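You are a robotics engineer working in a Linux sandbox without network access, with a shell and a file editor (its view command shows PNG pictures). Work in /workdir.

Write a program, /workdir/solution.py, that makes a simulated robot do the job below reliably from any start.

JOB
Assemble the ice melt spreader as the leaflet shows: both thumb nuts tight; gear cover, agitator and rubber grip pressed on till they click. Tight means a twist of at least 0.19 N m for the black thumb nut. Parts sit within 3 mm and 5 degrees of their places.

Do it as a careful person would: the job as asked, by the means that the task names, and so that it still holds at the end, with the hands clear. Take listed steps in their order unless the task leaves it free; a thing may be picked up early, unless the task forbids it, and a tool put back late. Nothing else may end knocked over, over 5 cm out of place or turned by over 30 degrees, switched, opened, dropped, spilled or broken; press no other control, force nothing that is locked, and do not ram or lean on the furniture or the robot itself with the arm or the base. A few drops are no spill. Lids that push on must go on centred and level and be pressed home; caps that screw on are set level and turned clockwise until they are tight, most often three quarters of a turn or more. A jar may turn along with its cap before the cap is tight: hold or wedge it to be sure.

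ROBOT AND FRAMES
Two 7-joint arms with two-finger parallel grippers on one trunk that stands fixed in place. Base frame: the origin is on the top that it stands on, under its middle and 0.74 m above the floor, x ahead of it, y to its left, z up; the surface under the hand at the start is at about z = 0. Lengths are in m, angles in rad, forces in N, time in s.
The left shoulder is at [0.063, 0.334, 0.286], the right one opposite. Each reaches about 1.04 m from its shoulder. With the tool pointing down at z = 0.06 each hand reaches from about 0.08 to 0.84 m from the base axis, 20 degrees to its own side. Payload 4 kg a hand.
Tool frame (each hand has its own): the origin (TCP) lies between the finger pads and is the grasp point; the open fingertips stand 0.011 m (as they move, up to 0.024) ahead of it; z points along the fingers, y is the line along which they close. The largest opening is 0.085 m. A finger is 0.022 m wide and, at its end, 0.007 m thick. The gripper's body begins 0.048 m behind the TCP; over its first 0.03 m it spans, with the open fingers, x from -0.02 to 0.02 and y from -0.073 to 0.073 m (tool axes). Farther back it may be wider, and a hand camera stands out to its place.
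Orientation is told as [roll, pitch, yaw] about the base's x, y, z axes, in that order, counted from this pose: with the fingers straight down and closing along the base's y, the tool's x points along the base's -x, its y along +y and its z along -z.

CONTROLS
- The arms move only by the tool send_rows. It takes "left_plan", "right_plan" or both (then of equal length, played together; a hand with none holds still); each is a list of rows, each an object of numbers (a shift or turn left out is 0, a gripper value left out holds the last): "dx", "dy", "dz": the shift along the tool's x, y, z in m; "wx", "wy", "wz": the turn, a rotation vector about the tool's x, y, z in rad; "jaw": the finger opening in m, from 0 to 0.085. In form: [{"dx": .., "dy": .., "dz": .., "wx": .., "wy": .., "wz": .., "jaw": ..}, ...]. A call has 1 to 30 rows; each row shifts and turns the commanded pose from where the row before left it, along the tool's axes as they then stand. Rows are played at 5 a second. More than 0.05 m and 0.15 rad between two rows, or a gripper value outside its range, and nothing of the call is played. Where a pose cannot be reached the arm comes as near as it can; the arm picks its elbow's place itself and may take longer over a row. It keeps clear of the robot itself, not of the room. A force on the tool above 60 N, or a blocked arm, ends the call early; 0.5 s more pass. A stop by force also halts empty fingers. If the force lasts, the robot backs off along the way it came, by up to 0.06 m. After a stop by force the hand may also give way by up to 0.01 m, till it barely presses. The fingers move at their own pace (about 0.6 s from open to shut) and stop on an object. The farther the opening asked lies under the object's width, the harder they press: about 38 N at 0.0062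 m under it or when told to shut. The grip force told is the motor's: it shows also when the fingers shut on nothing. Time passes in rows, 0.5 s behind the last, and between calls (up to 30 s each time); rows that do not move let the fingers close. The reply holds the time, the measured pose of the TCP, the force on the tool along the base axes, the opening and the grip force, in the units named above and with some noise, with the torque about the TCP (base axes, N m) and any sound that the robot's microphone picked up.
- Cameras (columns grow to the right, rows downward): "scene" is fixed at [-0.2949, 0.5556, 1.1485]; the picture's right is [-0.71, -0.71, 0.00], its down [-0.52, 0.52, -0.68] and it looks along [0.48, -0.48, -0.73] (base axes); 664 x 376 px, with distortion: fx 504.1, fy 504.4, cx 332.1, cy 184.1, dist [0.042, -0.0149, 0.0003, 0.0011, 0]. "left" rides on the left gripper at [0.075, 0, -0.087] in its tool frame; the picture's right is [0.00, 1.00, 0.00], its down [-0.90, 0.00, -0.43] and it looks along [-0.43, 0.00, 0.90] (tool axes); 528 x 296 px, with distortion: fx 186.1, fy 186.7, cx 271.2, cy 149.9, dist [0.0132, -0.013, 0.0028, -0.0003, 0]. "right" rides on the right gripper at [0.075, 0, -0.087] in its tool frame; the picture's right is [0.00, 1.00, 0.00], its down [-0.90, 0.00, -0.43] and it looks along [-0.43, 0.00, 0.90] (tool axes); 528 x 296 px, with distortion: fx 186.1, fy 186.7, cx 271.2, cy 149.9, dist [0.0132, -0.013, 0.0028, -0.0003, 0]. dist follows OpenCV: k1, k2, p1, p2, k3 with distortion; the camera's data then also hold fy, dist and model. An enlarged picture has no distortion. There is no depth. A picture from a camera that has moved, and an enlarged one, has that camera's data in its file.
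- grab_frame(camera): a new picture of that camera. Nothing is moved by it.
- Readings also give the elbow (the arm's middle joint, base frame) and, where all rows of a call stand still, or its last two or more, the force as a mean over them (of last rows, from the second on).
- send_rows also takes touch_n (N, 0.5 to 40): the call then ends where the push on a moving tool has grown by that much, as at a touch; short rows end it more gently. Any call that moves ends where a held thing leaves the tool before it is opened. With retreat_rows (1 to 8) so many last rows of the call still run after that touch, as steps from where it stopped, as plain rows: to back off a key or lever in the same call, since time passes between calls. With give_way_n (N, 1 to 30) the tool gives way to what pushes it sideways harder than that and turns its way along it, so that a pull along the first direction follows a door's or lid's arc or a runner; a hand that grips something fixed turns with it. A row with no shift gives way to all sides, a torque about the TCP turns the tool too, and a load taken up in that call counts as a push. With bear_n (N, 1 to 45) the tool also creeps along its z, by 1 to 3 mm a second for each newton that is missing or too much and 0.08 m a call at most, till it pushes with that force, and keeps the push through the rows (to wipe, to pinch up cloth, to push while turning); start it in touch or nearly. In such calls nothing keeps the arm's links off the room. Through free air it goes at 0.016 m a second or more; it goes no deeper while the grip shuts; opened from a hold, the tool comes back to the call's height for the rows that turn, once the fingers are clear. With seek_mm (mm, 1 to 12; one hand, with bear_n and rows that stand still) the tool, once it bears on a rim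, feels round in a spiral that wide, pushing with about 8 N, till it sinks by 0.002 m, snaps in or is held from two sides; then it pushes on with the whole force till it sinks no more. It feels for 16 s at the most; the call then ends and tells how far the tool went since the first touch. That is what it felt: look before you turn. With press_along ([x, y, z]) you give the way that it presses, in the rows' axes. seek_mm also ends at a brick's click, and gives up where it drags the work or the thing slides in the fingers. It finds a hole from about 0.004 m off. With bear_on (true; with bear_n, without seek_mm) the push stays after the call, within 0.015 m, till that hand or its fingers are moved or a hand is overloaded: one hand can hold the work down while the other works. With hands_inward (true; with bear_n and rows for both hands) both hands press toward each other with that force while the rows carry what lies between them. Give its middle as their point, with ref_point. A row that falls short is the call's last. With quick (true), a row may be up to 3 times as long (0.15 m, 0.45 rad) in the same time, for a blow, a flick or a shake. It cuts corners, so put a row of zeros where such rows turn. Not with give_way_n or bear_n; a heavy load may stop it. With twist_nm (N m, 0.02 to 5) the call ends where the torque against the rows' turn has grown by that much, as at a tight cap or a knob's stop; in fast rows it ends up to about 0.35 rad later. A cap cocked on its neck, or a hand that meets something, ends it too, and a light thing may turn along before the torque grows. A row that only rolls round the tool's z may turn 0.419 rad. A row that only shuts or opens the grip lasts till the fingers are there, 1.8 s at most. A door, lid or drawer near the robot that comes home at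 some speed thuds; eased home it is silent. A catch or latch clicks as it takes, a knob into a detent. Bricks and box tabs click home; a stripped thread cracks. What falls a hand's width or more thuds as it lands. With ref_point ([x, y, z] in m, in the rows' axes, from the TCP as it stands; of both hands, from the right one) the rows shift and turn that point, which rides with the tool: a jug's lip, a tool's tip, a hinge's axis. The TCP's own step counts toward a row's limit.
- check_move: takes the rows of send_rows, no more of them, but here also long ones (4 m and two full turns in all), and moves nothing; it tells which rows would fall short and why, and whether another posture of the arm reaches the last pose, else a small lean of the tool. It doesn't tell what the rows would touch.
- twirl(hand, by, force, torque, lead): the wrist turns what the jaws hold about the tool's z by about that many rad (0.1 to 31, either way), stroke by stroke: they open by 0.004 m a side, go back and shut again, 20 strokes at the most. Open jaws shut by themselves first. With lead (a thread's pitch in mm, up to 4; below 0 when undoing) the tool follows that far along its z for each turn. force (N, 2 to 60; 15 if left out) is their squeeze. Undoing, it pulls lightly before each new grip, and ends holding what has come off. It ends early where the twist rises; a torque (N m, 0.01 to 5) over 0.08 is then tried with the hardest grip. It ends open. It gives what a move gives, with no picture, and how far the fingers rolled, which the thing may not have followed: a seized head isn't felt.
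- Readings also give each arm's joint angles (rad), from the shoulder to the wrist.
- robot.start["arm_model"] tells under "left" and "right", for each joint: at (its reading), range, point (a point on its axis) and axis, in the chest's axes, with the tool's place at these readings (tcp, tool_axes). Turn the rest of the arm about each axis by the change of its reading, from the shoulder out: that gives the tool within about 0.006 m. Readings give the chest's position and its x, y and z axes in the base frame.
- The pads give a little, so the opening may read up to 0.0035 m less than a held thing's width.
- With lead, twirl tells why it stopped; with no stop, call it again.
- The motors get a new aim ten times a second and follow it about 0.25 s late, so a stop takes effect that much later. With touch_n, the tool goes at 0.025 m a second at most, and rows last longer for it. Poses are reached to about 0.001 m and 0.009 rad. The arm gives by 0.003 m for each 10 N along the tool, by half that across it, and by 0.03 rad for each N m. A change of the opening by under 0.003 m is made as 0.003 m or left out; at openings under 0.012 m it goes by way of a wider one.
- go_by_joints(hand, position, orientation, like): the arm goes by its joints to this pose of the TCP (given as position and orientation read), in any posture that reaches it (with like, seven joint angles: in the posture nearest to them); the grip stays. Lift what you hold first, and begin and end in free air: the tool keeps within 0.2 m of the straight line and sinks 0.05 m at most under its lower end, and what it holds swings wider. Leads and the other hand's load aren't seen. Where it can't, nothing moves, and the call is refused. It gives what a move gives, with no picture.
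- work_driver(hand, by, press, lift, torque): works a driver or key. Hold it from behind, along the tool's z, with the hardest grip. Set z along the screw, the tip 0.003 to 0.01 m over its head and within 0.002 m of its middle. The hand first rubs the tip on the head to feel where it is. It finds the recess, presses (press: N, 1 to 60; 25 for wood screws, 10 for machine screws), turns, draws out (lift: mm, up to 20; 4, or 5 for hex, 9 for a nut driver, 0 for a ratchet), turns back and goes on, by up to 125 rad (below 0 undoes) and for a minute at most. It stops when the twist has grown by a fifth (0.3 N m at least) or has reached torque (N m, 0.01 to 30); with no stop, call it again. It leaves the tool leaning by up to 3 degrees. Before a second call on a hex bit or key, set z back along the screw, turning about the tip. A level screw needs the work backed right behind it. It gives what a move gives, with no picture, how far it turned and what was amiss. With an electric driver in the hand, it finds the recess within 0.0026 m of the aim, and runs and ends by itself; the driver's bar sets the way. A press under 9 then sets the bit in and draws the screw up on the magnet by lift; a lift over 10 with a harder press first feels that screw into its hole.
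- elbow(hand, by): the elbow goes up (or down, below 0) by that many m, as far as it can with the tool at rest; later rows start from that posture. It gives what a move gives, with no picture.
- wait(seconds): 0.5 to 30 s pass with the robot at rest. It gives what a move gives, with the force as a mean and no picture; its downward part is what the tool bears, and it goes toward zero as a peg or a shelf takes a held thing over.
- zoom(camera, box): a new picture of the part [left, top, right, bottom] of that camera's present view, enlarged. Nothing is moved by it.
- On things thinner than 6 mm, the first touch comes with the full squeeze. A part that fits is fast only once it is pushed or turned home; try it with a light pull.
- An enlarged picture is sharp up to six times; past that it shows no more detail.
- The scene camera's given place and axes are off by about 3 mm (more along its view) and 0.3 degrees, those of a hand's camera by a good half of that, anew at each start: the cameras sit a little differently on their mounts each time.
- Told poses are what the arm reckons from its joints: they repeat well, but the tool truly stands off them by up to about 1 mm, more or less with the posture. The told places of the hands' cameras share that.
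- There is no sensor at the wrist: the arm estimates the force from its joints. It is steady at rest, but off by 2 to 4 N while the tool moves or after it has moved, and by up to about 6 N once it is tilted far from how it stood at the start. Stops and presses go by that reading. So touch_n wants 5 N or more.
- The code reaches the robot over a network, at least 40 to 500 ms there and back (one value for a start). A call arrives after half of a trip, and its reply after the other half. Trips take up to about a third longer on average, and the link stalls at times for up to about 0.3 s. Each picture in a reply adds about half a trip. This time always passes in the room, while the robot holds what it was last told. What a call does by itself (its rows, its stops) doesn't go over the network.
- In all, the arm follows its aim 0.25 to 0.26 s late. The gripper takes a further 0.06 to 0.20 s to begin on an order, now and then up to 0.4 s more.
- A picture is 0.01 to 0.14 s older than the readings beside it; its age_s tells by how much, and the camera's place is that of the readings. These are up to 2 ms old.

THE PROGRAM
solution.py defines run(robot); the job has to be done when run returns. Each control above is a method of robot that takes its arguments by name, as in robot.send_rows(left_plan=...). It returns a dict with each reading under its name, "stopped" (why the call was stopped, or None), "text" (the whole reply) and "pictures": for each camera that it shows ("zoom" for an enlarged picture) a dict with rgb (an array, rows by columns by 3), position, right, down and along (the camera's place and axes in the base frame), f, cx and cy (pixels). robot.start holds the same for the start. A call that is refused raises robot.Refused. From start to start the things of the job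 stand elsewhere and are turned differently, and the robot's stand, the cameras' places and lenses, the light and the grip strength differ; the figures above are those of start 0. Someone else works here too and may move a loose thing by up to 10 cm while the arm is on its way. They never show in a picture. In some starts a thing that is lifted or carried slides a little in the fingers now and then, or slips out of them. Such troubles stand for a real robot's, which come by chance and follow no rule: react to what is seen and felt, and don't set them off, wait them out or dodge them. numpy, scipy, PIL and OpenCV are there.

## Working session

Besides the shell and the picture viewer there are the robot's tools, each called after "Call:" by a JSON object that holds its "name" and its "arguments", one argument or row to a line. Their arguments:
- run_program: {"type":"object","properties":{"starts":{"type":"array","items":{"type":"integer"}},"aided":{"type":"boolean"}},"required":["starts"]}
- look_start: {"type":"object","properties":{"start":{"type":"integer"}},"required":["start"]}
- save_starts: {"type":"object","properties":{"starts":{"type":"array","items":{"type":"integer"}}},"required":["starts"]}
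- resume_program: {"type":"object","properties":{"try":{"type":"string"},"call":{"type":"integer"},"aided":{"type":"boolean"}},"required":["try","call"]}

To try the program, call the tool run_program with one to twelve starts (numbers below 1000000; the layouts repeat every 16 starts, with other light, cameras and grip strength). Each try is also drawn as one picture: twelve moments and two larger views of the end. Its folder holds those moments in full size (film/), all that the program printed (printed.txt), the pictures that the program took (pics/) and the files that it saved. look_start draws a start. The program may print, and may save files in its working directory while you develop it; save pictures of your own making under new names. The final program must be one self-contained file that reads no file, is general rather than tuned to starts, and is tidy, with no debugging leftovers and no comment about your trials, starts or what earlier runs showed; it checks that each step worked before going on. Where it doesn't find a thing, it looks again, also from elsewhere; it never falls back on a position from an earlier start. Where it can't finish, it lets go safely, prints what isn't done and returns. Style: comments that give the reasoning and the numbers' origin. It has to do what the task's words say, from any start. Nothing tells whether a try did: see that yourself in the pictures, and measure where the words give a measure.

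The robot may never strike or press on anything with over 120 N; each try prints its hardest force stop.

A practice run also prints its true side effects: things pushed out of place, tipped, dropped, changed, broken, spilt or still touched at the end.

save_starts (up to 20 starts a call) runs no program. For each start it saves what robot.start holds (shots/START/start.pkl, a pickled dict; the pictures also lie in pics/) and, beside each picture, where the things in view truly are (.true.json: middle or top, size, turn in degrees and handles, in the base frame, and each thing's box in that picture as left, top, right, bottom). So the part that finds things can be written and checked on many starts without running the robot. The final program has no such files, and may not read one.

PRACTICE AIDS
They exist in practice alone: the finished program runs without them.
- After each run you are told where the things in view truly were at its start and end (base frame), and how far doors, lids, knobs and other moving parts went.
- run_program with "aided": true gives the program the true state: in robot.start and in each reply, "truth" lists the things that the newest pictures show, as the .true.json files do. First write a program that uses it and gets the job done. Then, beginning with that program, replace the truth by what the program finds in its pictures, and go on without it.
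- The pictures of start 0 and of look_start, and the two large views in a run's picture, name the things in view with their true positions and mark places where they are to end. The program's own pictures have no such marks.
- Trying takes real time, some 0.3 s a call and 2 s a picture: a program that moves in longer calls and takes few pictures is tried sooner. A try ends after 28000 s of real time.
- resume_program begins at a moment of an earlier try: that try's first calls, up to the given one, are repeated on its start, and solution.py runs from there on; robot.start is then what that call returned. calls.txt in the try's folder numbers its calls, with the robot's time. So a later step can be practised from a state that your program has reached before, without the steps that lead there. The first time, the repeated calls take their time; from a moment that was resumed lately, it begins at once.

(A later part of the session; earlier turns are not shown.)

```bash
cd /workdir && cat dev/hooks.py dev/tail2.py dev/build.sh dev/ed.py
```

```text
import pickle, os, time, traceback
LOG = open('log.txt', 'w')
STATE = dict(calls=0, pics=0, truth={}, notes=0)
def say(*a):
    print(*a); print(*a, file=LOG, flush=True)
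def f1(v, k=1/MM, n=1):
    return ' '.join(('%.' + str(n) + 'f') % (x * k) for x in np.ravel(v))
def trace(hand, control, arguments, reply):
    STATE['calls'] += 1; snapshot()
    if (control in ('zoom', 'grab_frame') or control == 'wait' and arguments['seconds'] == 0.5) and len(reply.get('heard', '')) == 0: return
    opts = {k: (np.round(v, 2).tolist() if isinstance(v, list) else v) for k, v in arguments.items() if not k.endswith('_plan') and k not in ('position', 'orientation', 'like', 'hand')}
    extra = {k: v for k, v in reply.items() if not k.startswith(('left_', 'right_', 'chest', 'left joints', 'right joints', 'stopped')) and k not in ('t', 'text', 'pictures', 'truth', 'stopped')}
    print(f"  [{STATE['calls']}] t{reply['t']:.0f} {hand.name[0]} {control} {opts or ''} p {f1(hand.tool[:3,3])} F {f1(hand.force,1,0)} Tz {reply[hand.name+'_torque'][2]:.2f} w {hand.width/MM:.1f} {str(reply['stopped'] or '').split('; the commanded')[0].replace('the force on the tool changed by as much as was asked', 'TOUCH')} {extra or ''}", file=LOG, flush=True)
def keep(view, picture):
    STATE['pics'] += 1
    view.number = STATE['pics']
def note(label, share, T, before, views, shape, others, point=(0, 0, 0), axes=np.eye(4)):
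    STATE['notes'] += 1
    d = (apply(T, point) - apply(before, point)) @ axes[:3, :3]; r = rotvec(T @ inv(before)) @ axes[:3, :3]
    print(f"n{STATE['notes']} {label} s{share:.2f} d {f1(d)} r {f1(r, 1/DEG)}", file=LOG, flush=True)
    vs = [dict(rgb=cv2.imencode('.png', v.rgb)[1], pose=v.pose, f=v.f, centre=v.centre, screens=[(pack(s), t) for s, t in v.screens]) for v in views]
    pickle.dump(dict(label=label, T=T, before=before, views=vs, shape=pack(shape), others=[(pack(s), t) for s, t in others], axes=axes), open(f"n{STATE['notes']}.pkl", 'wb'))
def pack(s):
    if isinstance(s, Group): return [(pack(m), T) for m, T, _ in s.members]
    return {k: v for k, v in s.__dict__.items() if 'tags' not in k}
def truth_pose(t):
    x, y, z = t['centre']; yaw = t['yaw'] * DEG; n = t['name']
    if n == 'spreader body': return upright(x, y, yaw) @ shift(.026)
    if n == 'gear cover': return upright(x, y, yaw) @ shift(-.0075)
    if n == 'gear spindle': return upright(x, y, yaw, .005)
    if n == 'rubber grip': return upright(x, y, yaw, .0145) @ turn(y=90 * DEG) @ shift(0, 0, -.045)
    if n == 'gear crank': return upright(x, y, yaw, z) @ turn(y=(90 - t['tilt']) * DEG) @ shift(-.0115, 0, -.046)
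    if n == 'spreader leaflet': return upright(x, y, yaw + 90 * DEG)
    return upright(x, y, yaw)
def seed(bench, truth):
    truth = list(truth)
    for thing in bench.room.things:
        for t in truth:
            if t['name'] == thing.name and thing.pose is None:
                thing.pose = truth_pose(t); truth.remove(t); break
    L = bench.leaflet.pose
    if L is not None:
        a = round(heading(L) / (np.pi / 4)) * np.pi / 4
        bench.room.wall = upright(*L[:2, 3], a) @ shift(.12)
def stuck(h, wanted):
    load = h.held and (h.held, h.hold)
    say('STUCK start %.1f goal %.1f' % tuple(h.clearance(q, h.width, load=load) / MM for q in (h.q, wanted[0])), 'spots', len(h.other.retreats([q for q in wanted if q is not None])), f1(h.q, 1, 2), '|', f1(wanted[0], 1, 2), '|', f1(h.other.q, 1, 2))
def snapshot():
    b = STATE.get('bench')
    if b is None: return
    if 'states' not in STATE:
        STATE['states'] = open('states.pkl', 'wb'); pickle.dump({k: v for k, v in b.robot.start.items()}, STATE['states'])
    s = dict(call=STATE['calls'], wall=b.room.wall, things=[(t.pose, getattr(t, 'fitted', None), t.margin) for t in b.room.things],
             hands=[(h.mount, h.held and b.parts.index(h.held), h.hold) for h in b.hands])
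    pickle.dump(s, STATE['states']); STATE['states'].flush()
class Shim:
    def __init__(self, robot, start): self._r, self.start = robot, start
    def __getattr__(self, k): return getattr(self._r, k)
def restore(robot, run, call):
    f = open(f'/workdir/runs/{run}/states.pkl', 'rb'); start = pickle.load(f); last = None
    while True:
        try: s = pickle.load(f)
        except EOFError: break
        last = s
        if s['call'] > call: break
    b = Bench(Shim(robot, start)); b.room.wall = last['wall']
    for t, (T, fitted, margin) in zip(b.room.things, last['things']):
        t.pose, t.margin = T, margin
        if isinstance(t, Part): t.fitted = fitted
    r = robot.wait(seconds=0.5)
    for h, (mount, held, hold) in zip(b.hands, last['hands']):
        h.note(r); h.mount, h.held, h.hold, h.aim, h.jaw = mount, None if held is None else b.parts[held], hold, h.tool, h.width
    STATE['calls'] = call + 1; STATE['bench'] = b
    return b
def aim_camera(hand, point, azimuth, elevation, distance, roll=0.0):
    """tool pose whose camera looks at point"""
    d = -np.array([np.cos(azimuth) * np.cos(elevation), np.sin(azimuth) * np.cos(elevation), np.sin(elevation)])
    out = []
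    for up in (1, -1):
        x = unit(np.cross(d, UP)) * up; y = np.cross(d, x)
        C = pose(np.c_[x, y, d], np.array(point) - d * distance) @ turn(x=roll)
        out.append(C @ inv(hand.mount))
    return out
def side_views(b, hand, point, azimuths, elevation, distance, border, shape, T, label='side'):
    views = []
    for a in azimuths:
        for G in [G for r in (0, 0.3, -0.3) for G in aim_camera(hand, point, a * DEG, elevation * DEG, distance, r)]:
            q = hand.arm.solve(G, 0.15)
            if q is None or hand.clearance(q, hand.width) < 0.015: continue
            try: hand.travel(G)
            except Trouble as e: continue
            views.append(hand.look(point, border)); break
    note(label, 0, T, T, views, shape, ())
    say(label, len(views), 'views')
def brief(r):
    return {k: v for k, v in r.items() if not k.startswith(('left_', 'right_', 'chest')) and k not in ('text', 'pictures', 'truth')}
def run(robot):
    bench = STATE['bench'] = Bench(robot)
    seed(bench, robot.start['truth'])
    for hand in bench.hands:
        calibrate(hand)
    for part in bench.parts:
        for attempt in range(2):
            try:
                bench.install(part); break
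            except Trouble as e:
                say('TROUBLE', e)
                if 'where it was' not in str(e) or any(h.held for h in bench.hands): return
                h = min(bench.hands, key=lambda h: h.tool[2, 3]); h.move(raised(h.aim, 0.1))
                ts = [t for c in ('scene', h.name) for t in robot.grab_frame(camera=c)['truth'] if t['name'] == part.name and t['centre'][2] < 0.07]; STATE["calls"] += 2
                part.pose = min(map(truth_pose, ts), key=lambda T: norm((T - part.pose)[:3, 3]))
#!/bin/bash
# build.sh tail.py : the sources plus a development tail
cd /workdir; cat src/[a-y]_*.py dev/hooks.py $1 > solution.py; python3 -m py_compile solution.py && echo built
def sub(f,a,b,n=1):
    f=f if '/' in f else [g for g in __import__('glob').glob('/workdir/src/'+f+'_*.py')][0]
    s=open(f).read(); assert s.count(a)>=1,(f,a); open(f,'w').write(s.replace(a,b) if n==0 else s.replace(a,b,n))
def between_marks(f,a,b,new):
    f=f if '/' in f else [g for g in __import__('glob').glob('/workdir/src/'+f+'_*.py')][0]
    s=open(f).read(); i=s.index(a); j=s.index(b,i) if b else len(s); open(f,'w').write(s[:i]+new+s[j:])
```

```bash
cd /workdir && cat src/a_geom.py src/b_parts.py
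```

```text
import collections
import functools
import itertools
import operator

import cv2
import numpy as np
from scipy.sparse.csgraph import dijkstra
from scipy.spatial.distance import cdist
from scipy.spatial.transform import Rotation

MM = 0.001
DEG = np.pi / 180
UP = np.array([0.0, 0.0, 1.0])


# ---------------------------------------------------------------- poses
# A pose is a 4 x 4 matrix; lengths are in metres unless they are marked MM.

def pose(rotation=None, position=(0, 0, 0)):
    T = np.eye(4)
    if rotation is not None:
        T[:3, :3] = rotation
    T[:3, 3] = position
    return T


def shift(x=0.0, y=0.0, z=0.0):
    return pose(None, (x, y, z))


def turn(x=0.0, y=0.0, z=0.0):
    """The pose that turns by this rotation vector."""
    return pose(cv2.Rodrigues(np.array([x, y, z], float))[0])


def inv(T):
    return pose(T[:3, :3].T, -T[:3, :3].T @ T[:3, 3])


def apply(T, points):
    return np.asarray(points, float) @ T[:3, :3].T + T[:3, 3]


def rotvec(T):
    return Rotation.from_matrix(T[:3, :3]).as_rotvec()


def norm(v):
    return float(np.linalg.norm(v))


def unit(v):
    return v / (np.linalg.norm(v, axis=-1, keepdims=True) + 1e-12)


def wrap(angle, period=2 * np.pi):
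    return (angle + period / 2) % period - period / 2


def heading(T):
    """The direction of a pose's x axis, seen from above."""
    return float(np.arctan2(T[1, 0], T[0, 0]))


def lean(T):
    """The angle between a pose's z axis and the vertical."""
    return float(np.arccos(np.clip(T[2, 2], -1, 1)))


def upright(x, y, yaw=0.0, z=0.0):
    return shift(x, y, z) @ turn(z=yaw)


def nudge(T, twist, frame):
    """T, shifted along and turned about the axes of frame (three shifts, three turns)."""
    return frame @ shift(*twist[:3]) @ turn(*twist[3:]) @ inv(frame) @ T


def between(A, B, share):
    """The pose that lies this share of the way from A to B."""
    T = A @ turn(*(share * rotvec(inv(A) @ B)))
    T[:3, 3] = A[:3, 3] + share * (B[:3, 3] - A[:3, 3])
    return T


# ---------------------------------------------------------------- shapes

class Shape:
    """A rigid thing made of tubes along its z axis and of boxes, given in millimetres.

    The solids tell what the thing hides and what it fills; the edges are what is looked for
    in pictures."""

    def __init__(self, spacing=2.0):
        self.spacing = spacing
        self.tubes = np.zeros((0, 6))       # x, y, z0, z1, outer radius, inner radius
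        self.boxes = np.zeros((0, 2, 3))    # lower and upper corner
        self.points = np.zeros((0, 3))
        self.tangents = np.zeros((0, 3))
        self.rounds = []                    # round walls, whose outline depends on the viewpoint
        self.tags = []  # DEV

    def _edge(self, points, tangents):
        self.points = np.vstack([self.points, points * MM])
        self.tangents = np.vstack([self.tangents, unit(tangents)])

    def _along(self, length):
        count = max(2, int(length / self.spacing))
        return (np.arange(count) + 0.5) / count

    def line(self, a, b):
        a, b = np.array(a, float), np.array(b, float)
        share = self._along(norm(b - a))[:, None]
        self._edge(a + share * (b - a), np.tile(b - a, (len(share), 1)))
        self.tags += [('line', tuple(a), tuple(b))] * len(share)  # DEV
        return self

    def loop(self, x0, x1, y0, y1, z, trim=0.0):
        """A level rectangle of edges that leaves out its rounded corners."""
        for y in (y0, y1):
            self.line((x0 + trim, y, z), (x1 - trim, y, z))
        for x in (x0, x1):
            self.line((x, y0 + trim, z), (x, y1 - trim, z))
        return self

    def ring(self, r, z, at=(0, 0)):
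        a = 2 * np.pi * self._along(max(2 * np.pi * r, 20 * self.spacing))
        c, s = np.cos(a), np.sin(a)
        self._edge(np.c_[at[0] + r * c, at[1] + r * s, z + 0 * a], np.c_[-s, c, 0 * a])
        self.tags += [('ring', r, z, at)] * len(a)  # DEV
        return self

    def tube(self, r, z0, z1, at=(0, 0), hole=0.0, top=None, wall=True):
        """A cylinder or, with another radius at the top, a cone; a cone is filled with slices."""
        top = r if top is None else top
        levels = np.linspace(0, 1, 2 + int(abs(top - r) / 3))
        for lo, hi in zip(levels, levels[1:]):
            outer = r + (top - r) * (lo if top > r else hi)
            inner = hole and hole + outer - r
            row = [*at, z0 + lo * (z1 - z0), z0 + hi * (z1 - z0), outer, inner]
            self.tubes = np.vstack([self.tubes, np.array(row) * MM])
        if wall:
            self.rounds.append((np.array(at) * MM, z0 * MM, z1 * MM, r * MM, top * MM, self._along(z1 - z0)))
        return self

    def box(self, x0, x1, y0, y1, z0, z1):
        corners = np.sort([[x0, y0, z0], [x1, y1, z1]], axis=0) * MM
        self.boxes = np.concatenate([self.boxes, corners[None]])
        return self

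    def edges(self, eye):
        """Edge points and their directions for a viewer at eye, all in the shape's own frame."""
        points, tangents = [self.points], [self.tangents]
        self.last_tags = list(self.tags)  # DEV
        for at, z0, z1, r0, r1, share in self.rounds:
            d = eye[:2] - at
            reach = r0 + (r1 - r0) * (eye[2] - z0) / (z1 - z0)
            if abs(reach) > 0.95 * norm(d):
                continue
            for side in (-1, 1):
                a = np.arctan2(d[1], d[0]) + side * np.arccos(reach / norm(d))
                out = np.array([np.cos(a), np.sin(a)])
                lo, hi = np.r_[at + r0 * out, z0], np.r_[at + r1 * out, z1]
                points.append(lo + share[:, None] * (hi - lo))
                tangents.append(np.tile(unit(hi - lo), (len(share), 1)))
                self.last_tags += [('wall', round(r0 / MM, 2), round(z0 / MM, 1), round(z1 / MM, 1), tuple(np.round(at / MM, 1)))] * len(share)  # DEV
        return np.vstack(points), np.vstack(tangents)

    def hides(self, points, eye, grow=-0.4 * MM):
        """Which lines of sight from points to eye pass through the solids, grown by so much."""
        p, d = points[:, None, :], (eye - points)[:, None, :] + 1e-12
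        hidden = np.zeros(len(points), bool)
        if len(self.boxes):
            a, b = (self.boxes[:, 0] - grow - p) / d, (self.boxes[:, 1] + grow - p) / d
            enter, leave = np.minimum(a, b).max(2), np.maximum(a, b).min(2)
            hidden |= (np.maximum(enter, 0) < np.minimum(leave, 1)).any(1)
        if len(self.tubes):
            x, y, z0, z1, outer, inner = self.tubes.T
            a, b = (z0 - grow - p[..., 2]) / d[..., 2], (z1 + grow - p[..., 2]) / d[..., 2]
            enter, leave = np.maximum(np.minimum(a, b), 0), np.minimum(np.maximum(a, b), 1)
            px, py, dx, dy = p[..., 0] - x, p[..., 1] - y, d[..., 0], d[..., 1]

            def radius(t):
                return np.hypot(px + t * dx, py + t * dy)

            nearest = np.clip(-(px * dx + py * dy) / (dx * dx + dy * dy), enter, leave)
            farthest = np.maximum(radius(enter), radius(leave))
            hidden |= ((enter < leave) & (radius(nearest) < outer + grow)
                       & ((farthest > inner - grow) | (inner == 0))).any(1)
        return hidden

    def distance(self, points):
        """How far points lie from the solids (zero inside them)."""
        p = points[:, None, :]
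        best = np.full(len(points), np.inf)
        if len(self.boxes):
            out = np.maximum(np.maximum(self.boxes[:, 0] - p, p - self.boxes[:, 1]), 0)
            best = np.sqrt((out * out).sum(2).min(1))
        if len(self.tubes):
            x, y, z0, z1, outer, inner = self.tubes.T
            r = np.hypot(p[..., 0] - x, p[..., 1] - y)
            across = np.maximum(np.maximum(r - outer, inner - r), 0)
            along = np.maximum(np.maximum(z0 - p[..., 2], p[..., 2] - z1), 0)
            best = np.minimum(best, np.hypot(across, along).min(1))
        return best

    def outline(self):
        """Some points spread over the shape's outside."""
        corners = [list(itertools.product(*box.T)) for box in self.boxes]
        a = np.arange(12) * np.pi / 6
        rims = [np.c_[x + r * np.cos(a), y + r * np.sin(a), z + 0 * a]
                for x, y, z0, z1, r, _ in self.tubes for z in np.linspace(z0, z1, 2 + int((z1 - z0) / 0.02))]
        points = np.vstack(corners + rims)
        return points[np.unique(np.round(points / (8 * MM)), axis=0, return_index=True)[1]]


class Group:
    """Several shapes, each at its pose, that are treated as one."""

    def __init__(self, members):
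        self.members = [(shape, T, inv(T)) for shape, T in members]

    def edges(self, eye):
        found = [(shape.edges(apply(back, eye)), T) for shape, T, back in self.members]
        return np.vstack([apply(T, p) for (p, _), T in found]), np.vstack([t @ T[:3, :3].T for (_, t), T in found])

    def hides(self, points, eye, grow=-0.4 * MM):
        hidden = np.zeros(len(points), bool)
        for shape, _, back in self.members:
            hidden[~hidden] = shape.hides(apply(back, points[~hidden]), apply(back, eye), grow)
        return hidden

    def distance(self, points):
        return np.min([shape.distance(apply(back, points)) for shape, _, back in self.members], axis=0)

    def outline(self):
        return np.vstack([apply(T, shape.outline()) for shape, T, _ in self.members])


# ---------------------------------------------------------------- the parts
# Sizes in millimetres, measured on the parts. The body's origin is on the table under the spindle's
# bushing; its x axis points to the crank. A part that stands has its origin at its foot.

POSTS = [(-52, -40), (-52, 40), (52, -40), (52, 40)]
STUDS = [(-52, -40), (52, 40)]
GRIP_POST = (-104, 0)


def body_shape():
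    s = Shape(2.5).box(-63, 71, -49, 49, 1, 21).box(-123, -63, -18, 18, 1, 21)
    for at in POSTS:
        s.tube(5.8, 50, 110, at).tube(6.5, 21, 50, at, wall=False).ring(5.8, 110, at)
        if at in STUDS:
            s.tube(4, 110, 121, at).ring(4, 120.8, at).ring(3.1, 122, at)
        else:
            s.tube(3.8, 110, 116.5, at).ring(3.8, 116.4, at)
    s.tube(8.8, 30, 109, GRIP_POST).ring(7, 111.3, GRIP_POST)
    # The gearbox's walls and the fork, each with a notch for the crank's axle.
    for y in (-1, 1):
        s.box(-26, 40, 27 * y, 31 * y, 21, 56).box(35.5, 40, 4.5 * y, 31 * y, 21, 56)
        s.box(65.3, 70.4, 4.5 * y, 10 * y, 21, 56).loop(65.3, 70.4, 4.6 * y, 10 * y, 56)
        s.line((35.4, 7 * y, 55.8), (35.4, 26 * y, 55.8)).line((39.8, 7 * y, 55.8), (39.8, 30 * y, 55.8))
        s.line((-22, 27 * y, 55.8), (35, 27 * y, 55.8)).line((-26, 31 * y, 55.4), (39, 31 * y, 55.4))
    s.box(-26, -22.5, -31, 31, 21, 56).box(35.5, 40, -5, 5, 21, 46).box(65.3, 70.4, -5, 5, 21, 46)
    s.line((-22.5, -26, 55.8), (-22.5, 26, 55.8)).line((-26.2, -30, 55.8), (-26.2, 30, 55.8))
    return s.tube(7.8, 21, 35, hole=4.6, wall=False).ring(7.8, 35).ring(5.3, 35)


def spindle_shape(teeth=True):
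    s = Shape(2.0).tube(3.95, 19, 114).tube(3.95, 0, 10).tube(10, 10, 19, wall=False).ring(3.9, 19.2)
    s.tube(3.95, 114, 117, top=2.8, wall=False).ring(4, 114).ring(2.8, 117)
    s.spacing = 0.8
    for a in np.arange(12) * np.pi / 6 if teeth else []:
        corners = apply(turn(z=a), [(9.9, -1.6, 19), (12.6, -0.75, 19), (12.6, 0.75, 19), (9.9, 1.6, 19)])
        for start, end in zip(corners, corners[1:]):
            s.line(start, end)
    return s


def crank_shape():
    """z runs along the axle from the gear's outer face, x along the arm to the knob."""
    s = Shape(1.5).tube(19, 0, 5.5, wall=False).tube(4, 5.5, 62)
    s.tube(6.9, 14, 19).ring(6.9, 14).ring(6.9, 19).tube(6.9, 26, 47).ring(6.7, 26).ring(6.7, 46.8)
    s.box(-5.5, 41, -5.4, 5.4, 62, 66).line((-5.5, -4, 63), (-5.5, 4, 63))
    for y, z in itertools.product((-5.3, 5.3), (62.4, 65.6)):
        s.line((-4, y, z), (28, y, z))
    return s.tube(7.6, 69, 88, (36, 0)).tube(7.6, 88, 91, (36, 0), top=5.6).ring(5.6, 91, (36, 0))


def cover_shape():
    """Its origin lies under the boss; the slot for the crank's axle is on +x."""
    s = Shape(2.0).box(-29, 43.4, -34, 34, 24, 26).loop(-29, 43.4, -34, 34, 25.8, 2).loop(-29, 43.4, -34, 34, 0, 2)
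    s.box(-29, -27, -34, 34, 0, 26).box(41.4, 43.4, -34, 34, 0, 26)
    s.box(-29, 43.4, 32, 34, 0, 26).box(-29, 43.4, -34, -32, 0, 26)
    for x, y in itertools.product((-28.8, 43.2), (-33.8, 33.8)):
        s.line((x, y, 1), (x, y, 25))
    return s.tube(10.9, 26, 36, hole=4.5).ring(10.8, 35.8).ring(4.8, 35.8)


def spinner_shape():
    s = Shape(2.0).tube(44, 0, 2.5, wall=False).ring(44, 2.3)
    s.tube(10, 2.5, 22, hole=4.3).ring(9.9, 21.8).ring(4.3, 22)
    s.box(-43.5, 43.5, -1, 1, 2, 10.5).box(-1, 1, -43.5, 43.5, 2, 10.5)
    for a, b in itertools.product((-1, 1), (-1, 1)):
        s.line((12 * a, b, 10.5), (43 * a, b, 10.5)).line((b, 12 * a, 10.5), (b, 43 * a, 10.5))
    return s


def deck_shape():
    s = Shape(2.5).box(-62, 62, -50, 50, 0, 4).loop(-62, 62, -50, 50, 3.8, 8)
    s.tube(28.5, 4, 17, hole=26).ring(28.6, 16.8).ring(26, 16.8).ring(4.8, 4.2)
    for at in POSTS:
        s.ring(4.55, 4.2, at)
    return s


def nut_shape():
    return Shape(1.0).tube(12.4, 0, 15, hole=4).ring(12.4, 14.8).ring(4.3, 15).ring(12.1, 0)


def flow_disc_shape():
    s = Shape(1.5).tube(25, 0, 3, wall=False).ring(25.1, 2.8).ring(4.85, 3, (0, 17)).ring(4.85, 3, (0, -17))
    return s.tube(8.3, 3, 19, hole=4.3).ring(8.3, 18.8).ring(4.5, 19)


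def agitator_shape():
    s = Shape(1.0).tube(8.4, 0, 18).ring(8.1, 17.7).ring(8.4, 0.3).box(-22, 22, -1.5, 1.5, 0.5, 7.2)
    for a, y, z in itertools.product((-1, 1), (-1.5, 1.5), (0.8, 7.1)):
        s.line((10 * a, y, z), (21.5 * a, y, z))
    return s


def grip_shape():
    """Its origin is the middle of the open end."""
    s = Shape(2.0).tube(14.7, 0, 86.2, hole=10).tube(14.3, 86.2, 89.5, top=11.6)
    return s.ring(14.4, 0).ring(10, 0).ring(14.3, 86.2).ring(11.6, 89.4)


def hopper_shape():
    s = Shape(3.0).tube(32, 0, 14, hole=29.3).tube(32, 14, 54.5, hole=29.3, top=62).tube(62, 54.5, 80, hole=59)
    return s.ring(61.9, 79.9).ring(58.9, 80).ring(58.6, 58.2).ring(53.8, 58).ring(32.1, 0).ring(29.4, 0)


def sieve_shape():
    s = Shape(3.0).tube(58, 0, 3, hole=53, wall=False).tube(8, 4, 24).ring(7.8, 23.8)
    for r in (58.1, 52.7, 42.9, 40.9, 31.9, 30, 20.8):
        s.ring(r, 3.6)
    for a, side in itertools.product(np.arange(12) * np.pi / 6, (-1, 1)):
        s.line(*apply(turn(z=a), [(22, side, 3.6), (52, side, 3.6)]))
    return s


def holder_shape():
    return Shape(2.0).box(-28, 28, -28, 28, 0, 15).loop(-27.8, 27.8, -27.8, 27.8, 14.8, 2)


def rest_shape():
    """The crank's axle lies along x in the notches of the two uprights."""
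    s = Shape(2.0).box(-27, 27, -26, 26, 0, 4).loop(-27, 27, -26, 26, 4, 1)
    for x, y in itertools.product((-9, 21.3), (-1, 1)):
        s.box(x - 2.3, x + 2.3, 5 * y, 16 * y, 4, 54).box(x - 2.3, x + 2.3, 0, 5 * y, 4, 46)
        s.loop(x - 2.3, x + 2.3, 5.5 * y, 16 * y, 54).line((x - 2.3, 16 * y, 6), (x - 2.3, 16 * y, 53))
        s.line((x + 2.3, 16 * y, 6), (x + 2.3, 16 * y, 53))
    return s


def leaflet_shape():
    """The leaflet's board leans back along +x; it is filled with steps that enclose it."""
    s = Shape(12.0)
    for x in np.arange(-97, 97, 12):
        s.box(x, 97, -210, 210, 0, min(265, (x + 97 + 14) * 1.5))
    return s


def trunk_shape():
    """The robot's middle post, in the base frame: a foot, a plate and a pole that leans backward."""
    s = Shape().tube(54, 0, 60).box(-110, 55, -26, 26, 60, 112)
    for z in range(100, 900, 50):
        s.tube(28, z, z + 50, (-20 - 0.25 * (z - 75), 0))
    return s
```

```bash
cd /workdir && cat src/c_vision.py src/d_arm.py src/f_table.py
```

```text
# ---------------------------------------------------------------- fitting shapes to pictures

EDGE_FLOOR = 0.008      # tone step per pixel that the cameras' grain alone does not reach


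class Camera:
    """A pinhole camera (x right, y down, z ahead) with the shapes that ride in front of it."""

    def __init__(self, T, f, centre, size, screens=()):
        self.pose, self.f, self.screens = T, float(f), list(screens)
        self.centre, self.size = np.array(centre, float), np.array(size)

    @property
    def eye(self):
        return self.pose[:3, 3]

    def project(self, points):
        local = (points - self.eye) @ self.pose[:3, :3]
        return self.centre + self.f * local[..., :2] / np.maximum(local[..., 2:], 1e-3)

    def pixel(self, point):
        """The width of a pixel at this point."""
        return max((point - self.eye) @ self.pose[:3, 2], 0.02) / self.f

    def on_level(self, pixels, z):
        """Where the rays through pixels meet the level z."""
        rays = (np.atleast_2d(pixels) - self.centre) / self.f
        rays = np.c_[rays, np.ones(len(rays))] @ self.pose[:3, :3].T
        return self.eye + rays * (z - self.eye[2]) / np.minimum(rays[:, 2:], -1e-3)

    def inside(self, pixels, border=3):
        return ((pixels >= border) & (pixels <= self.size - 1 - border)).all(-1)

    def clear(self, points, others=()):
        """Which points lie in the picture with neither the robot nor other things before them."""
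        seen = self.inside(self.project(points))
        for shape, T in [*self.screens, *others]:
            back = inv(T)
            seen[seen] = ~shape.hides(apply(back, points[seen]), apply(back, self.eye), 0.7 * MM)
        return seen

    def edges(self, shape, T, others=()):
        """The shape's visible edge points (own frame), their pixels and their normals in the picture."""
        eye = apply(inv(T), self.eye)
        points, tangents = shape.edges(eye)
        world = apply(T, points)
        pixels = self.project(world)
        run = self.project(apply(T, points + 0.1 * MM * tangents)) - pixels
        # An edge that runs along the line of sight has no direction in the picture.
        seen = np.linalg.norm(run, axis=1) > 0.25 * 0.1 * MM / self.pixel(T[:3, 3])
        seen &= self.clear(world, others)
        seen[seen] = ~shape.hides(points[seen], eye)
        self.last_tags = [t for t, s in zip(getattr(shape, 'last_tags', []), seen) if s]  # DEV
        run = unit(run[seen])
        return points[seen], pixels[seen], np.c_[-run[:, 1], run[:, 0]]


class View(Camera):
    """One picture without distortion, taken from the pose T or else from where the robot tells."""

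    def __init__(self, picture, T=None, screens=()):
        if T is None:
            axes = np.array([picture['right'], picture['down'], picture['along']], float).T
            T = pose(Rotation.from_matrix(axes).as_matrix(), picture['position'])
        self.rgb = np.ascontiguousarray(picture['rgb'])
        # cx and cy count from a pixel's corner, OpenCV from its middle.
        cx, cy, f = picture['cx'] - 0.5, picture['cy'] - 0.5, picture['f']
        super().__init__(T, f, (cx, cy), self.rgb.shape[1::-1], screens)
        if 'dist' in picture:
            own, plain = (np.array([[f, 0, cx], [0, fy, cy], [0, 0, 1.0]]) for fy in (picture.get('fy', f), f))
            maps = cv2.initUndistortRectifyMap(own, np.array(picture['dist'], float), None, plain,
                                               self.rgb.shape[1::-1], cv2.CV_32FC1)
            self.rgb = cv2.remap(self.rgb, *maps, cv2.INTER_LINEAR, borderMode=cv2.BORDER_REPLICATE)
        # The square root gives edges on black parts a fair weight beside those on bright ones.
        self.tone = cv2.GaussianBlur(np.sqrt(self.rgb.astype(np.float32) / 255), (0, 0), 0.8)
        self._slopes = {}

    def slopes(self, blur):
        """For eight directions, how much each pixel looks like an edge (0 to 1), spread by blur pixels."""
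        blur = round(2 ** (round(2 * np.log2(max(blur, 0.7))) / 2), 2)
        if blur not in self._slopes:
            gx, gy = (cv2.Sobel(self.tone, -1, *order, scale=1 / 8) for order in ((1, 0), (0, 1)))
            maps = []
            for a in np.arange(8) * np.pi / 8:
                across = np.linalg.norm(gx * np.cos(a) + gy * np.sin(a), axis=2)
                lengthwise = np.linalg.norm(gy * np.cos(a) - gx * np.sin(a), axis=2)
                strength = np.maximum(across - 1.5 * lengthwise, 0).astype(np.float32)
                strength = strength / (strength + 2 * EDGE_FLOOR)
                maps.append(cv2.GaussianBlur(strength, (0, 0), blur))
            self._slopes[blur] = np.array(maps)
        return self._slopes[blur]

    def nearest_edges(self, pixels, normals, reach):
        """Along each normal: the offset in pixels of the likeliest edge within reach, and its strength."""
        steps = np.arange(-np.ceil(2 * reach) - 2, np.ceil(2 * reach) + 3) / 2
        profile = 0
        for side in (-1.5, 0, 1.5):
            at = (pixels + side * normals[:, ::-1] * (1, -1))[:, None] + steps[:, None] * normals[:, None]
            profile = profile + cv2.remap(self.tone, at.astype(np.float32), None, cv2.INTER_LINEAR,
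                                          borderMode=cv2.BORDER_REPLICATE) / 3
        slope = np.linalg.norm(profile[:, 2:] - profile[:, :-2], axis=2)
        before, here, after = slope[:, :-2], slope[:, 1:-1], slope[:, 2:]
        steps = steps[2:-2]
        merit = (here >= before) * (here > after) * here / (here + 3 * EDGE_FLOOR)
        merit = merit * np.exp(-(steps / reach) ** 2)
        best = np.arange(len(pixels)), merit.argmax(1)
        bend = np.minimum(before[best] - 2 * here[best] + after[best], -1e-6)
        offset = steps[best[1]] + np.clip(0.25 * (before[best] - after[best]) / bend, -0.25, 0.25)
        return offset, here[best] * (merit[best] > 0)


def twist_rows(view, world, normals, frame):
    """How far each point moves along its normal in the picture for a small twist about frame."""
    local = (world - view.eye) @ view.pose[:3, :3]
    pull = np.c_[normals, -(normals * local[:, :2]).sum(1) / local[:, 2]] * view.f / local[:, 2:]
    pull = pull @ view.pose[:3, :3].T
    return np.c_[pull @ frame[:3, :3], np.cross(world - frame[:3, 3], pull) @ frame[:3, :3]]


def matches(view, shape, T, reach, others=()):
    """Edge points (base frame), normals, offsets to the edges found and weights, within reach metres."""
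    points, pixels, normals = view.edges(shape, T, others)
    if len(points) == 0:
        return points, normals, np.zeros(0), np.zeros(0)
    reach = max(reach / view.pixel(T[:3, 3]), 1.5)
    offset, strength = view.nearest_edges(pixels, normals, reach)
    weight = (strength > EDGE_FLOOR) * strength / (strength + 3 * EDGE_FLOOR) / (1 + (2.5 * offset / reach) ** 2)
    return apply(T, points), normals, offset, weight


def trust(view, weight, T, reach):
    """Weights for a fit. Neighbouring edge points share their errors (bevels, shading), so a whole
    picture counts as some 25 measurements of 0.2 mm each, and as less while the match is rough."""
    return weight * 25 / (weight.sum() + 25) * (view.pixel(T[:3, 3]) / max(0.2 * MM, reach / 8)) ** 2


def refine(views, shape, T, freedom, frame=None, others=(), reach=2 * MM):
    """The pose near T at which the shape's edges lie on those in the views.

    freedom tells how far the thing may be off in each of the six ways of frame (by default the
    base axes, set at the thing); 0 locks a way."""
    frame = shift(*T[:3, 3]) if frame is None else frame
    freedom = np.array(freedom, float)
    twist, start = np.zeros(6), T
    for step in np.geomspace(reach, min(reach, 0.6 * MM), 6).tolist() + [min(reach, 0.6 * MM)] * 2:
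        lhs, rhs = np.eye(6), -twist
        for view in views:
            world, normals, offset, weight = matches(view, shape, T, step, others)
            rows = twist_rows(view, world, normals, frame) * freedom
            weight = trust(view, weight, T, step)
            lhs = lhs + rows.T @ (rows * weight[:, None])
            rhs = rhs + rows.T @ (offset * weight)
        twist = twist + np.linalg.solve(lhs, rhs)
        T = nudge(start, twist * freedom, frame)
    return T


def support(views, shape, T, others=()):
    """The share of the shape's visible edge points that have an edge right on them, and their number."""
    good = total = 0
    for view in views:
        _, _, offset, weight = matches(view, shape, T, 1.0 * MM, others)
        good += np.sum((weight > 0) & (np.abs(offset) < max(1.0, 0.5 * MM / view.pixel(T[:3, 3]))))
        total += len(offset)
    return good / max(total, 1), total


def sweep(views, shape, guesses, shifts, step, others=(), keep=3):
    """The best few poses among all guesses, each tried with all shifts (spaced by about step)."""
    found = []
    for T in guesses:
        score, count = np.zeros(len(shifts)), 0
        for view in views:
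            points, _, normals = view.edges(shape, T, others)
            few = slice(None, None, 1 + len(points) // 250)
            points, normals = apply(T, points[few]), normals[few]
            way = np.round(np.arctan2(normals[:, 1], normals[:, 0]) / (np.pi / 8)).astype(int) % 8
            pixels = np.round(view.project(points[None] + shifts[:, None])).astype(int)
            pixels = np.clip(pixels, 0, view.size - 1)
            score += view.slopes(0.5 * step / view.pixel(T[:3, 3]))[way, pixels[..., 1], pixels[..., 0]].sum(1)
            count += len(points)
        found.append((score.max() / (count + 20), shift(*shifts[score.argmax()]) @ T))
    found.sort(key=lambda entry: -entry[0])
    return [T for _, T in found[:keep]]


def grid(radius, step, axes=np.eye(3)[:2]):
    """Shifts along the axes, spaced by step, within radius."""
    ticks = np.arange(-int(radius / step), int(radius / step) + 1) * step
    shifts = np.array(list(itertools.product(ticks, repeat=len(axes)))) @ np.array(axes)
    return shifts[np.linalg.norm(shifts, axis=1) <= radius * 1.001]


# ---------------------------------------------------------------- the robot's own geometry

DOWN = pose(np.diag([-1.0, 1.0, -1.0]))     # the tool's axes at orientation [0, 0, 0]
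WIDE = 0.085


def fingertip(jaw):
    """How far the fingertips stand ahead of the TCP: they swing on links of 57.5 mm."""
    return (np.sqrt(57.5 ** 2 - (min(jaw, WIDE) / MM / 2 - 5.5) ** 2) - 33.0) * MM


def finger_screen(jaw):
    """What the hand hides from its own camera."""
    half, tip = jaw / MM / 2, fingertip(jaw) / MM
    s = Shape().box(-20, 20, -75, 75, -100, -45)
    for side in (-1, 1):
        s.box(-11, 11, side * half, side * (half + 8), tip - 38, tip)
        s.box(-12, 12, side * half, side * (half + 13), tip - 38, tip - 18)
        s.box(-15, 15, side * (half + 1), side * (half + 30), tip - 60, tip - 36)
        s.box(-20, 20, side * min(half, 8), side * 70, -60, tip - 44)
    return s


def pad_shape(jaw):
    """The crisp edges of the two finger pads, by which a hand's camera finds its own mounting."""
    half, tip = jaw / MM / 2, fingertip(jaw) / MM
    s = Shape(1.0)
    for side in (-1, 1):
        s.line((-8, side * (half + 0.1), tip), (8, side * (half + 0.1), tip))
        s.line((-10.85, side * half, tip - 4), (-10.85, side * half, tip - 22))
        for out in (1.6, 6.65):
            s.line((11, side * (half + out), tip - 5), (11, side * (half + out), tip - 36))
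        for back in (3.7, 37.5):
            s.line((11, side * (half + 2.3), tip - back), (11, side * (half + 6.3), tip - back))
    return s


@functools.lru_cache(maxsize=None)
def hand_balls(jaw):
    """Balls (x, y, z, radius in the tool frame) that fill the gripper with its cameras."""
    half, tip = jaw / MM / 2, fingertip(jaw) / MM
    balls = [(0, 0, z, 40) for z in (-112, -135, -160)]
    balls += [(0, y, z, 19) for y in (-26, 0, 26) for z in (-66, -88)]
    balls += [(-42, y, z, 16) for y in (-9, 9) for z in (-90, -108)]
    balls += [(83, y, -96, 20) for y in (-8, 8)] + [(55, 0, -112, 14)]
    balls += [(68, y, -147, 17) for y in (-32, -11, 11, 32)]
    for side in (-1, 1):
        balls += [(x, side * (half + 4), tip - back, 4) for x in (-7, 0, 7) for back in (4, 11, 18, 26)]
        knuckle, crook = np.array([half + 24, tip - 50]), np.array([56 + half / 5, -62 - half / 2])
        chain = [(half + 9, tip - 34), (half + 14, tip - 43)]
        chain += [knuckle + share * (crook - knuckle) for share in (0, 0.33, 0.67, 1)]
        balls += [(x, side * y, z, 9) for x in (-6, 6) for y, z in chain]
        balls += [(x, side * (half + 8), tip - 47, 7) for x in (-13, 13)]
    return np.array(balls) * MM


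class Kinematics:
    """One arm's joints, from the model in the robot's first reply."""

    def __init__(self, model, chest):
        self.limits = np.array(model['range'], float)
        self.points = apply(chest, model['point'])
        self.axes = unit(np.array(model['axis'], float)) @ chest[:3, :3].T
        axes = Rotation.from_matrix(np.array(model['tool_axes'], float).T).as_matrix()
        self.tool = chest @ pose(axes, model['tcp'])
        # Turning every joint back by its reading gives the arm at zero: straight up.
        self.tool, self.points, self.axes = self.forward(-np.array(model['at'], float))
        self.shoulder = np.r_[self.points[0, :2], self.points[1, 2]]
        self.upper, self.fore = np.diff(self.points[1::2, 2])
        self.hand = self.tool[2, 3] - self.points[5, 2]
        self.signs = np.sign(self.axes[:, 1] + self.axes[:, 2])

    def forward(self, q):
        """The tool's pose, and a point and the direction of each joint's axis."""
        R, t = np.eye(3), np.zeros(3)
        points, axes = np.empty((7, 3)), np.empty((7, 3))
        for i in range(7):
            points[i], axes[i] = R @ self.points[i] + t, R @ self.axes[i]
            R = R @ cv2.Rodrigues(self.axes[i] * q[i])[0]
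            t = points[i] - R @ self.points[i]
        return pose(R, t) @ self.tool, points, axes

    def solve(self, T, margin=0.1):
        """The elbow-up posture (joint 3 at zero) that puts the tool at T, or None."""
        wrist = T[:3, 3] - self.hand * T[:3, 2] - self.shoulder
        span = norm(wrist)
        bend = (span ** 2 - self.upper ** 2 - self.fore ** 2) / (2 * self.upper * self.fore)
        if not -0.9 < bend < 0.985:
            return None
        bend = np.arccos(bend)
        azimuth = np.arctan2(wrist[1], wrist[0])
        rise = np.arccos(wrist[2] / span) - np.arctan2(self.fore * np.sin(bend), self.upper + self.fore * np.cos(bend))
        rest = (inv(turn(z=azimuth) @ turn(y=rise + bend)) @ T @ inv(self.tool))[:3, :3]
        roll, flex = np.arctan2(rest[1, 2], rest[0, 2]), np.arccos(np.clip(rest[2, 2], -1, 1))
        q = np.array([azimuth, rise, 0, bend, roll, flex, np.arctan2(rest[2, 1], -rest[2, 0])]) * self.signs
        # The links are set off sideways by a few millimetres, which Newton steps take up.
        for _ in range(3):
            now, points, axes = self.forward(q)
            error = np.r_[T[:3, 3] - now[:3, 3], cv2.Rodrigues(T[:3, :3] @ now[:3, :3].T)[0].ravel()]
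            J = np.c_[np.cross(axes, now[:3, 3] - points), axes].T * [1, 1, 0, 1, 1, 1, 1]
            q = q + np.linalg.solve(J.T @ J + 1e-5 * np.eye(7), J.T @ error)
        q = wrap(q)
        # The elbow's bend does not depend on where the robot puts the elbow, so it needs less margin.
        margin = margin * np.array([1, 1, 1, 0.3, 1, 1, 1])
        within = np.all((q > self.limits[:, 0] + margin) & (q < self.limits[:, 1] - margin))
        # A wrist that is nearly straight would have to spin to follow small moves.
        return q if within and abs(q[5]) > 0.3 and norm(error) < 0.005 else None

    def link_balls(self, q):
        """The tool's pose, and balls that fill the upper arm, the forearm and the wrist."""
        tool, points, _ = self.forward(q)
        flange = apply(tool, (0, 0, -0.17))
        links = ((points[1], points[3], 9, 0.055), (points[3], points[5], 7, 0.05), (points[5], flange, 4, 0.045))
        return tool, np.vstack([np.c_[np.linspace(a, b, count), np.full(count, r)] for a, b, count, r in links])


# ---------------------------------------------------------------- how each part is taken

PAD = 11 * MM       # half the width of a finger


class Grasp(collections.namedtuple('Grasp', 'pose width cost fits')):
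    """The tool's pose in the part's frame, the width between the fingers, how poor a choice it is,
    and whether the part can be put in with it or only carried."""

    @property
    def opening(self):
        return min(self.width + 18 * MM, WIDE)


def pinch(tilt, width, tips):
    """The tool's pose on a vertical hub at the origin, leaning by tilt degrees about the line along
    which the fingers close, with their lowest corner at the height tips (mm)."""
    T = turn(y=tilt * DEG) @ DOWN
    tip, side = fingertip(width), -np.sign(T[2, 0])
    contact, corner = apply(T, [(side * PAD * abs(np.sin(tilt * DEG)), 0, tip - 5 * MM), (side * PAD, 0, tip)])
    return shift(-contact[0], 0, tips * MM - corner[2]) @ T


def crosswise(tilt, side, width, depth, along, corner=0):
    """The tool's pose across a part that lies with its x axis down. The fingers lean by tilt degrees
    toward the part's -z end and reach depth mm below its axis; their ends lie at z = along mm, or with
    corner = -1 the corner nearer that end does."""
    T = turn(y=(90 + tilt) * DEG) @ turn(z=np.pi * (side < 0))
    ends = apply(T, [(side * PAD, 0, fingertip(width)), (-side * PAD, 0, fingertip(width))])
    at = ends[0] if corner else (ends[:, 0].max(), 0, ends[ends[:, 0].argmax(), 2] if abs(tilt) > 20 else ends[:, 2].mean())
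    return shift(*(np.array([depth, 0, along]) * MM - at)) @ T


class Part(Thing):
    """A part that stands on the table and is taken from above by a round hub.

    seat is its pose in the body's frame; it looks the same again after a turn by period (0: after
    any turn). width is the hub's, tips the fingertips' height on the part, and guides the heights
    above its seat at which it meets a shaft, post or rim (all in millimetres)."""

    # How far a fit may move it from the guess: it stands level, on a table known to a millimetre.
    freedom = (3 * MM, 3 * MM, 0.7 * MM, 0.004, 0.004, 0.1)
    stands = True
    tilts = (0, 15, -15, 30, -30, 45, -45)

    def __init__(self, name, shape, seat, period, width, tips, guides, clicks=False, on_spindle=False):
        super().__init__(name, shape)
        self.seat, self.period, self.clicks, self.on_spindle = seat, period * DEG, clicks, on_spindle
        self.width, self.tips, self.guides = width * MM, tips, np.array(guides) * MM
        self.fitted = None      # its pose in the body's frame once it is in

    def grasps(self):
        return [Grasp(turn(z=yaw) @ pinch(tilt, self.width, self.tips), self.width, abs(tilt) / 15, True)
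                for tilt in self.tilts for yaw in np.arange(24) * 15 * DEG]

    def seats(self):
        """The poses in the body's frame that all count as its seat."""
        return [self.seat @ turn(z=a) for a in np.arange(0, 2 * np.pi - 1e-6, self.period or 15 * DEG)]

    def lying(self, T):
        """Its pose when it rests on the bare table, at the place and heading of T."""
        return upright(*T[:2, 3], heading(T))

    def fit_frame(self, T):
        return shift(*self.centre(T))


class Cover(Part):
    """Its boss twists in the fingers at the first touch, and the skirt fits within a degree only. So it
    is taken across its flat sides, by a hand that leans out of the spindle's way."""

    def grasps(self):
        sides = [Grasp(shift(x * MM) @ turn(z=yaw) @ pinch(tilt, 68 * MM, 9), 68 * MM, abs(x - 5) / 15 + abs(tilt) / 40, True)
                 for x in (-9, -3, 3, 9, 15, 21) for yaw in (0, np.pi) for tilt in (12, -12, 20, -20, 28, -28, 36, -36)]
        return sides + [grasp._replace(cost=grasp.cost + 5) for grasp in super().grasps()]


class Nut(Part):
    def grasps(self):
        """The wrist can turn it only if the fingers stand along its axis."""
        return [grasp._replace(fits=grasp.cost == 0) for grasp in super().grasps()]


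class Hopper(Part):
    """It is wider than the jaws open, so they pinch the wall of its rim."""

    def grasps(self):
        return [Grasp(turn(z=yaw) @ shift(y=side * 60.5 * MM) @ pinch(tilt, self.width, self.tips), self.width, abs(tilt) / 15, True)
                for tilt in self.tilts[:5] for side in (-1, 1) for yaw in np.arange(24) * 15 * DEG]


class Crank(Part):
    """It is taken by the flat sides of its arm: anywhere else the hand would meet the body's posts."""

    freedom = (3 * MM, 3 * MM, 1.5 * MM, 0.05, 0.05, 0.1)
    stands = False

    def lying(self, T):
        """On the table it rests on its gear and its knob, and its axle rises by 21 degrees."""
        return upright(*T[:2, 3], np.arctan2(T[1, 2], T[0, 2]), 18.5 * MM) @ turn(y=69 * DEG)

    def grasps(self):
        # With side 1 the camera looks down on the gear. The pad's corner stays 3 mm off the fork.
        found = [Grasp(crosswise(tilt, side, self.width, 14, 58.5, -1), self.width, abs(tilt - 20) / 15 + 1.5 * (side < 0), True)
                 for tilt in (0, 10, 20, 30, 40) for side in (1, -1)]
        # Just to move it, the round sleeve on its axle allows the hand to lean any way.
        return found + [Grasp(turn(z=roll * DEG) @ crosswise(tilt, side, self.width, 10, 37), self.width,
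                              1 + abs(tilt - 20) / 20 + abs(roll) / 20, False)
                        for tilt in (-25, -10, 5, 20, 35, 50) for side in (1, -1) for roll in (0, -18, 18, -35, 35)]


class Grip(Part):
    """It lies on its side (its x axis down) and has to stand, so the tool leans halfway at both ends."""

    freedom = (3 * MM, 3 * MM, 0.7 * MM, 0.01, 0.01, 0.1)
    stands = False

    def lying(self, T):
        return upright(*T[:2, 3], np.arctan2(T[1, 2], T[0, 2]), 14.5 * MM) @ turn(y=90 * DEG)

    def grasps(self):
        return [Grasp(turn(z=roll * DEG) @ crosswise(tilt, side, self.width, 5.5 if roll else 11.5, along), self.width,
                      abs(tilt - 45) / 20 + (60 - along) / 30 + abs(roll) / 15 + 0.5 * (side < 0), tilt > 20 and along > 40)
                for tilt in (45, 35, 55, 25, 10, -10, -30) for along in (60, 45, 28) for side in (1, -1)
                for roll in (0, -15, 15)]


def part_list():
    """The parts in the leaflet's order."""

    def at(z, xy=(0, 0)):
        return shift(xy[0] * MM, xy[1] * MM, z * MM)

    return [
        Part('gear spindle', spindle_shape(), at(25.2), 30, 8, 92, [9.8]),
        Crank('gear crank', crank_shape(), at(50, (15.25, 0)) @ turn(y=90 * DEG), 360, 14.5, 0, [8]),
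        Cover('gear cover', cover_shape(), at(50), 360, 22, 27.8, [68.5, 6], clicks=True, on_spindle=True),
        Part('spinner disc', spinner_shape(), at(86), 90, 20, 12.5, [56.5], on_spindle=True),
        Part('hopper deck', deck_shape(), at(110), 180, 57, 6.5, [32, 12], on_spindle=True),
        *[Nut('black thumb nut', nut_shape(), at(114, stud), 0, 25, 3, [8]) for stud in STUDS],
        Part('flow disc', flow_disc_shape(), at(114), 180, 16.6, 8, [28], on_spindle=True),
        Part('agitator', agitator_shape(), at(133), 180, 16.8, 9, [9], clicks=True, on_spindle=True),
        Grip('rubber grip', grip_shape(), at(25, GRIP_POST), 0, 28, 0, [87], clicks=True),
        Hopper('hopper', hopper_shape(), at(114), 0, 3, 65, [13]),
        Part('lump sieve', sieve_shape(), at(172), 30, 16, 9, [22]),
    ]
```

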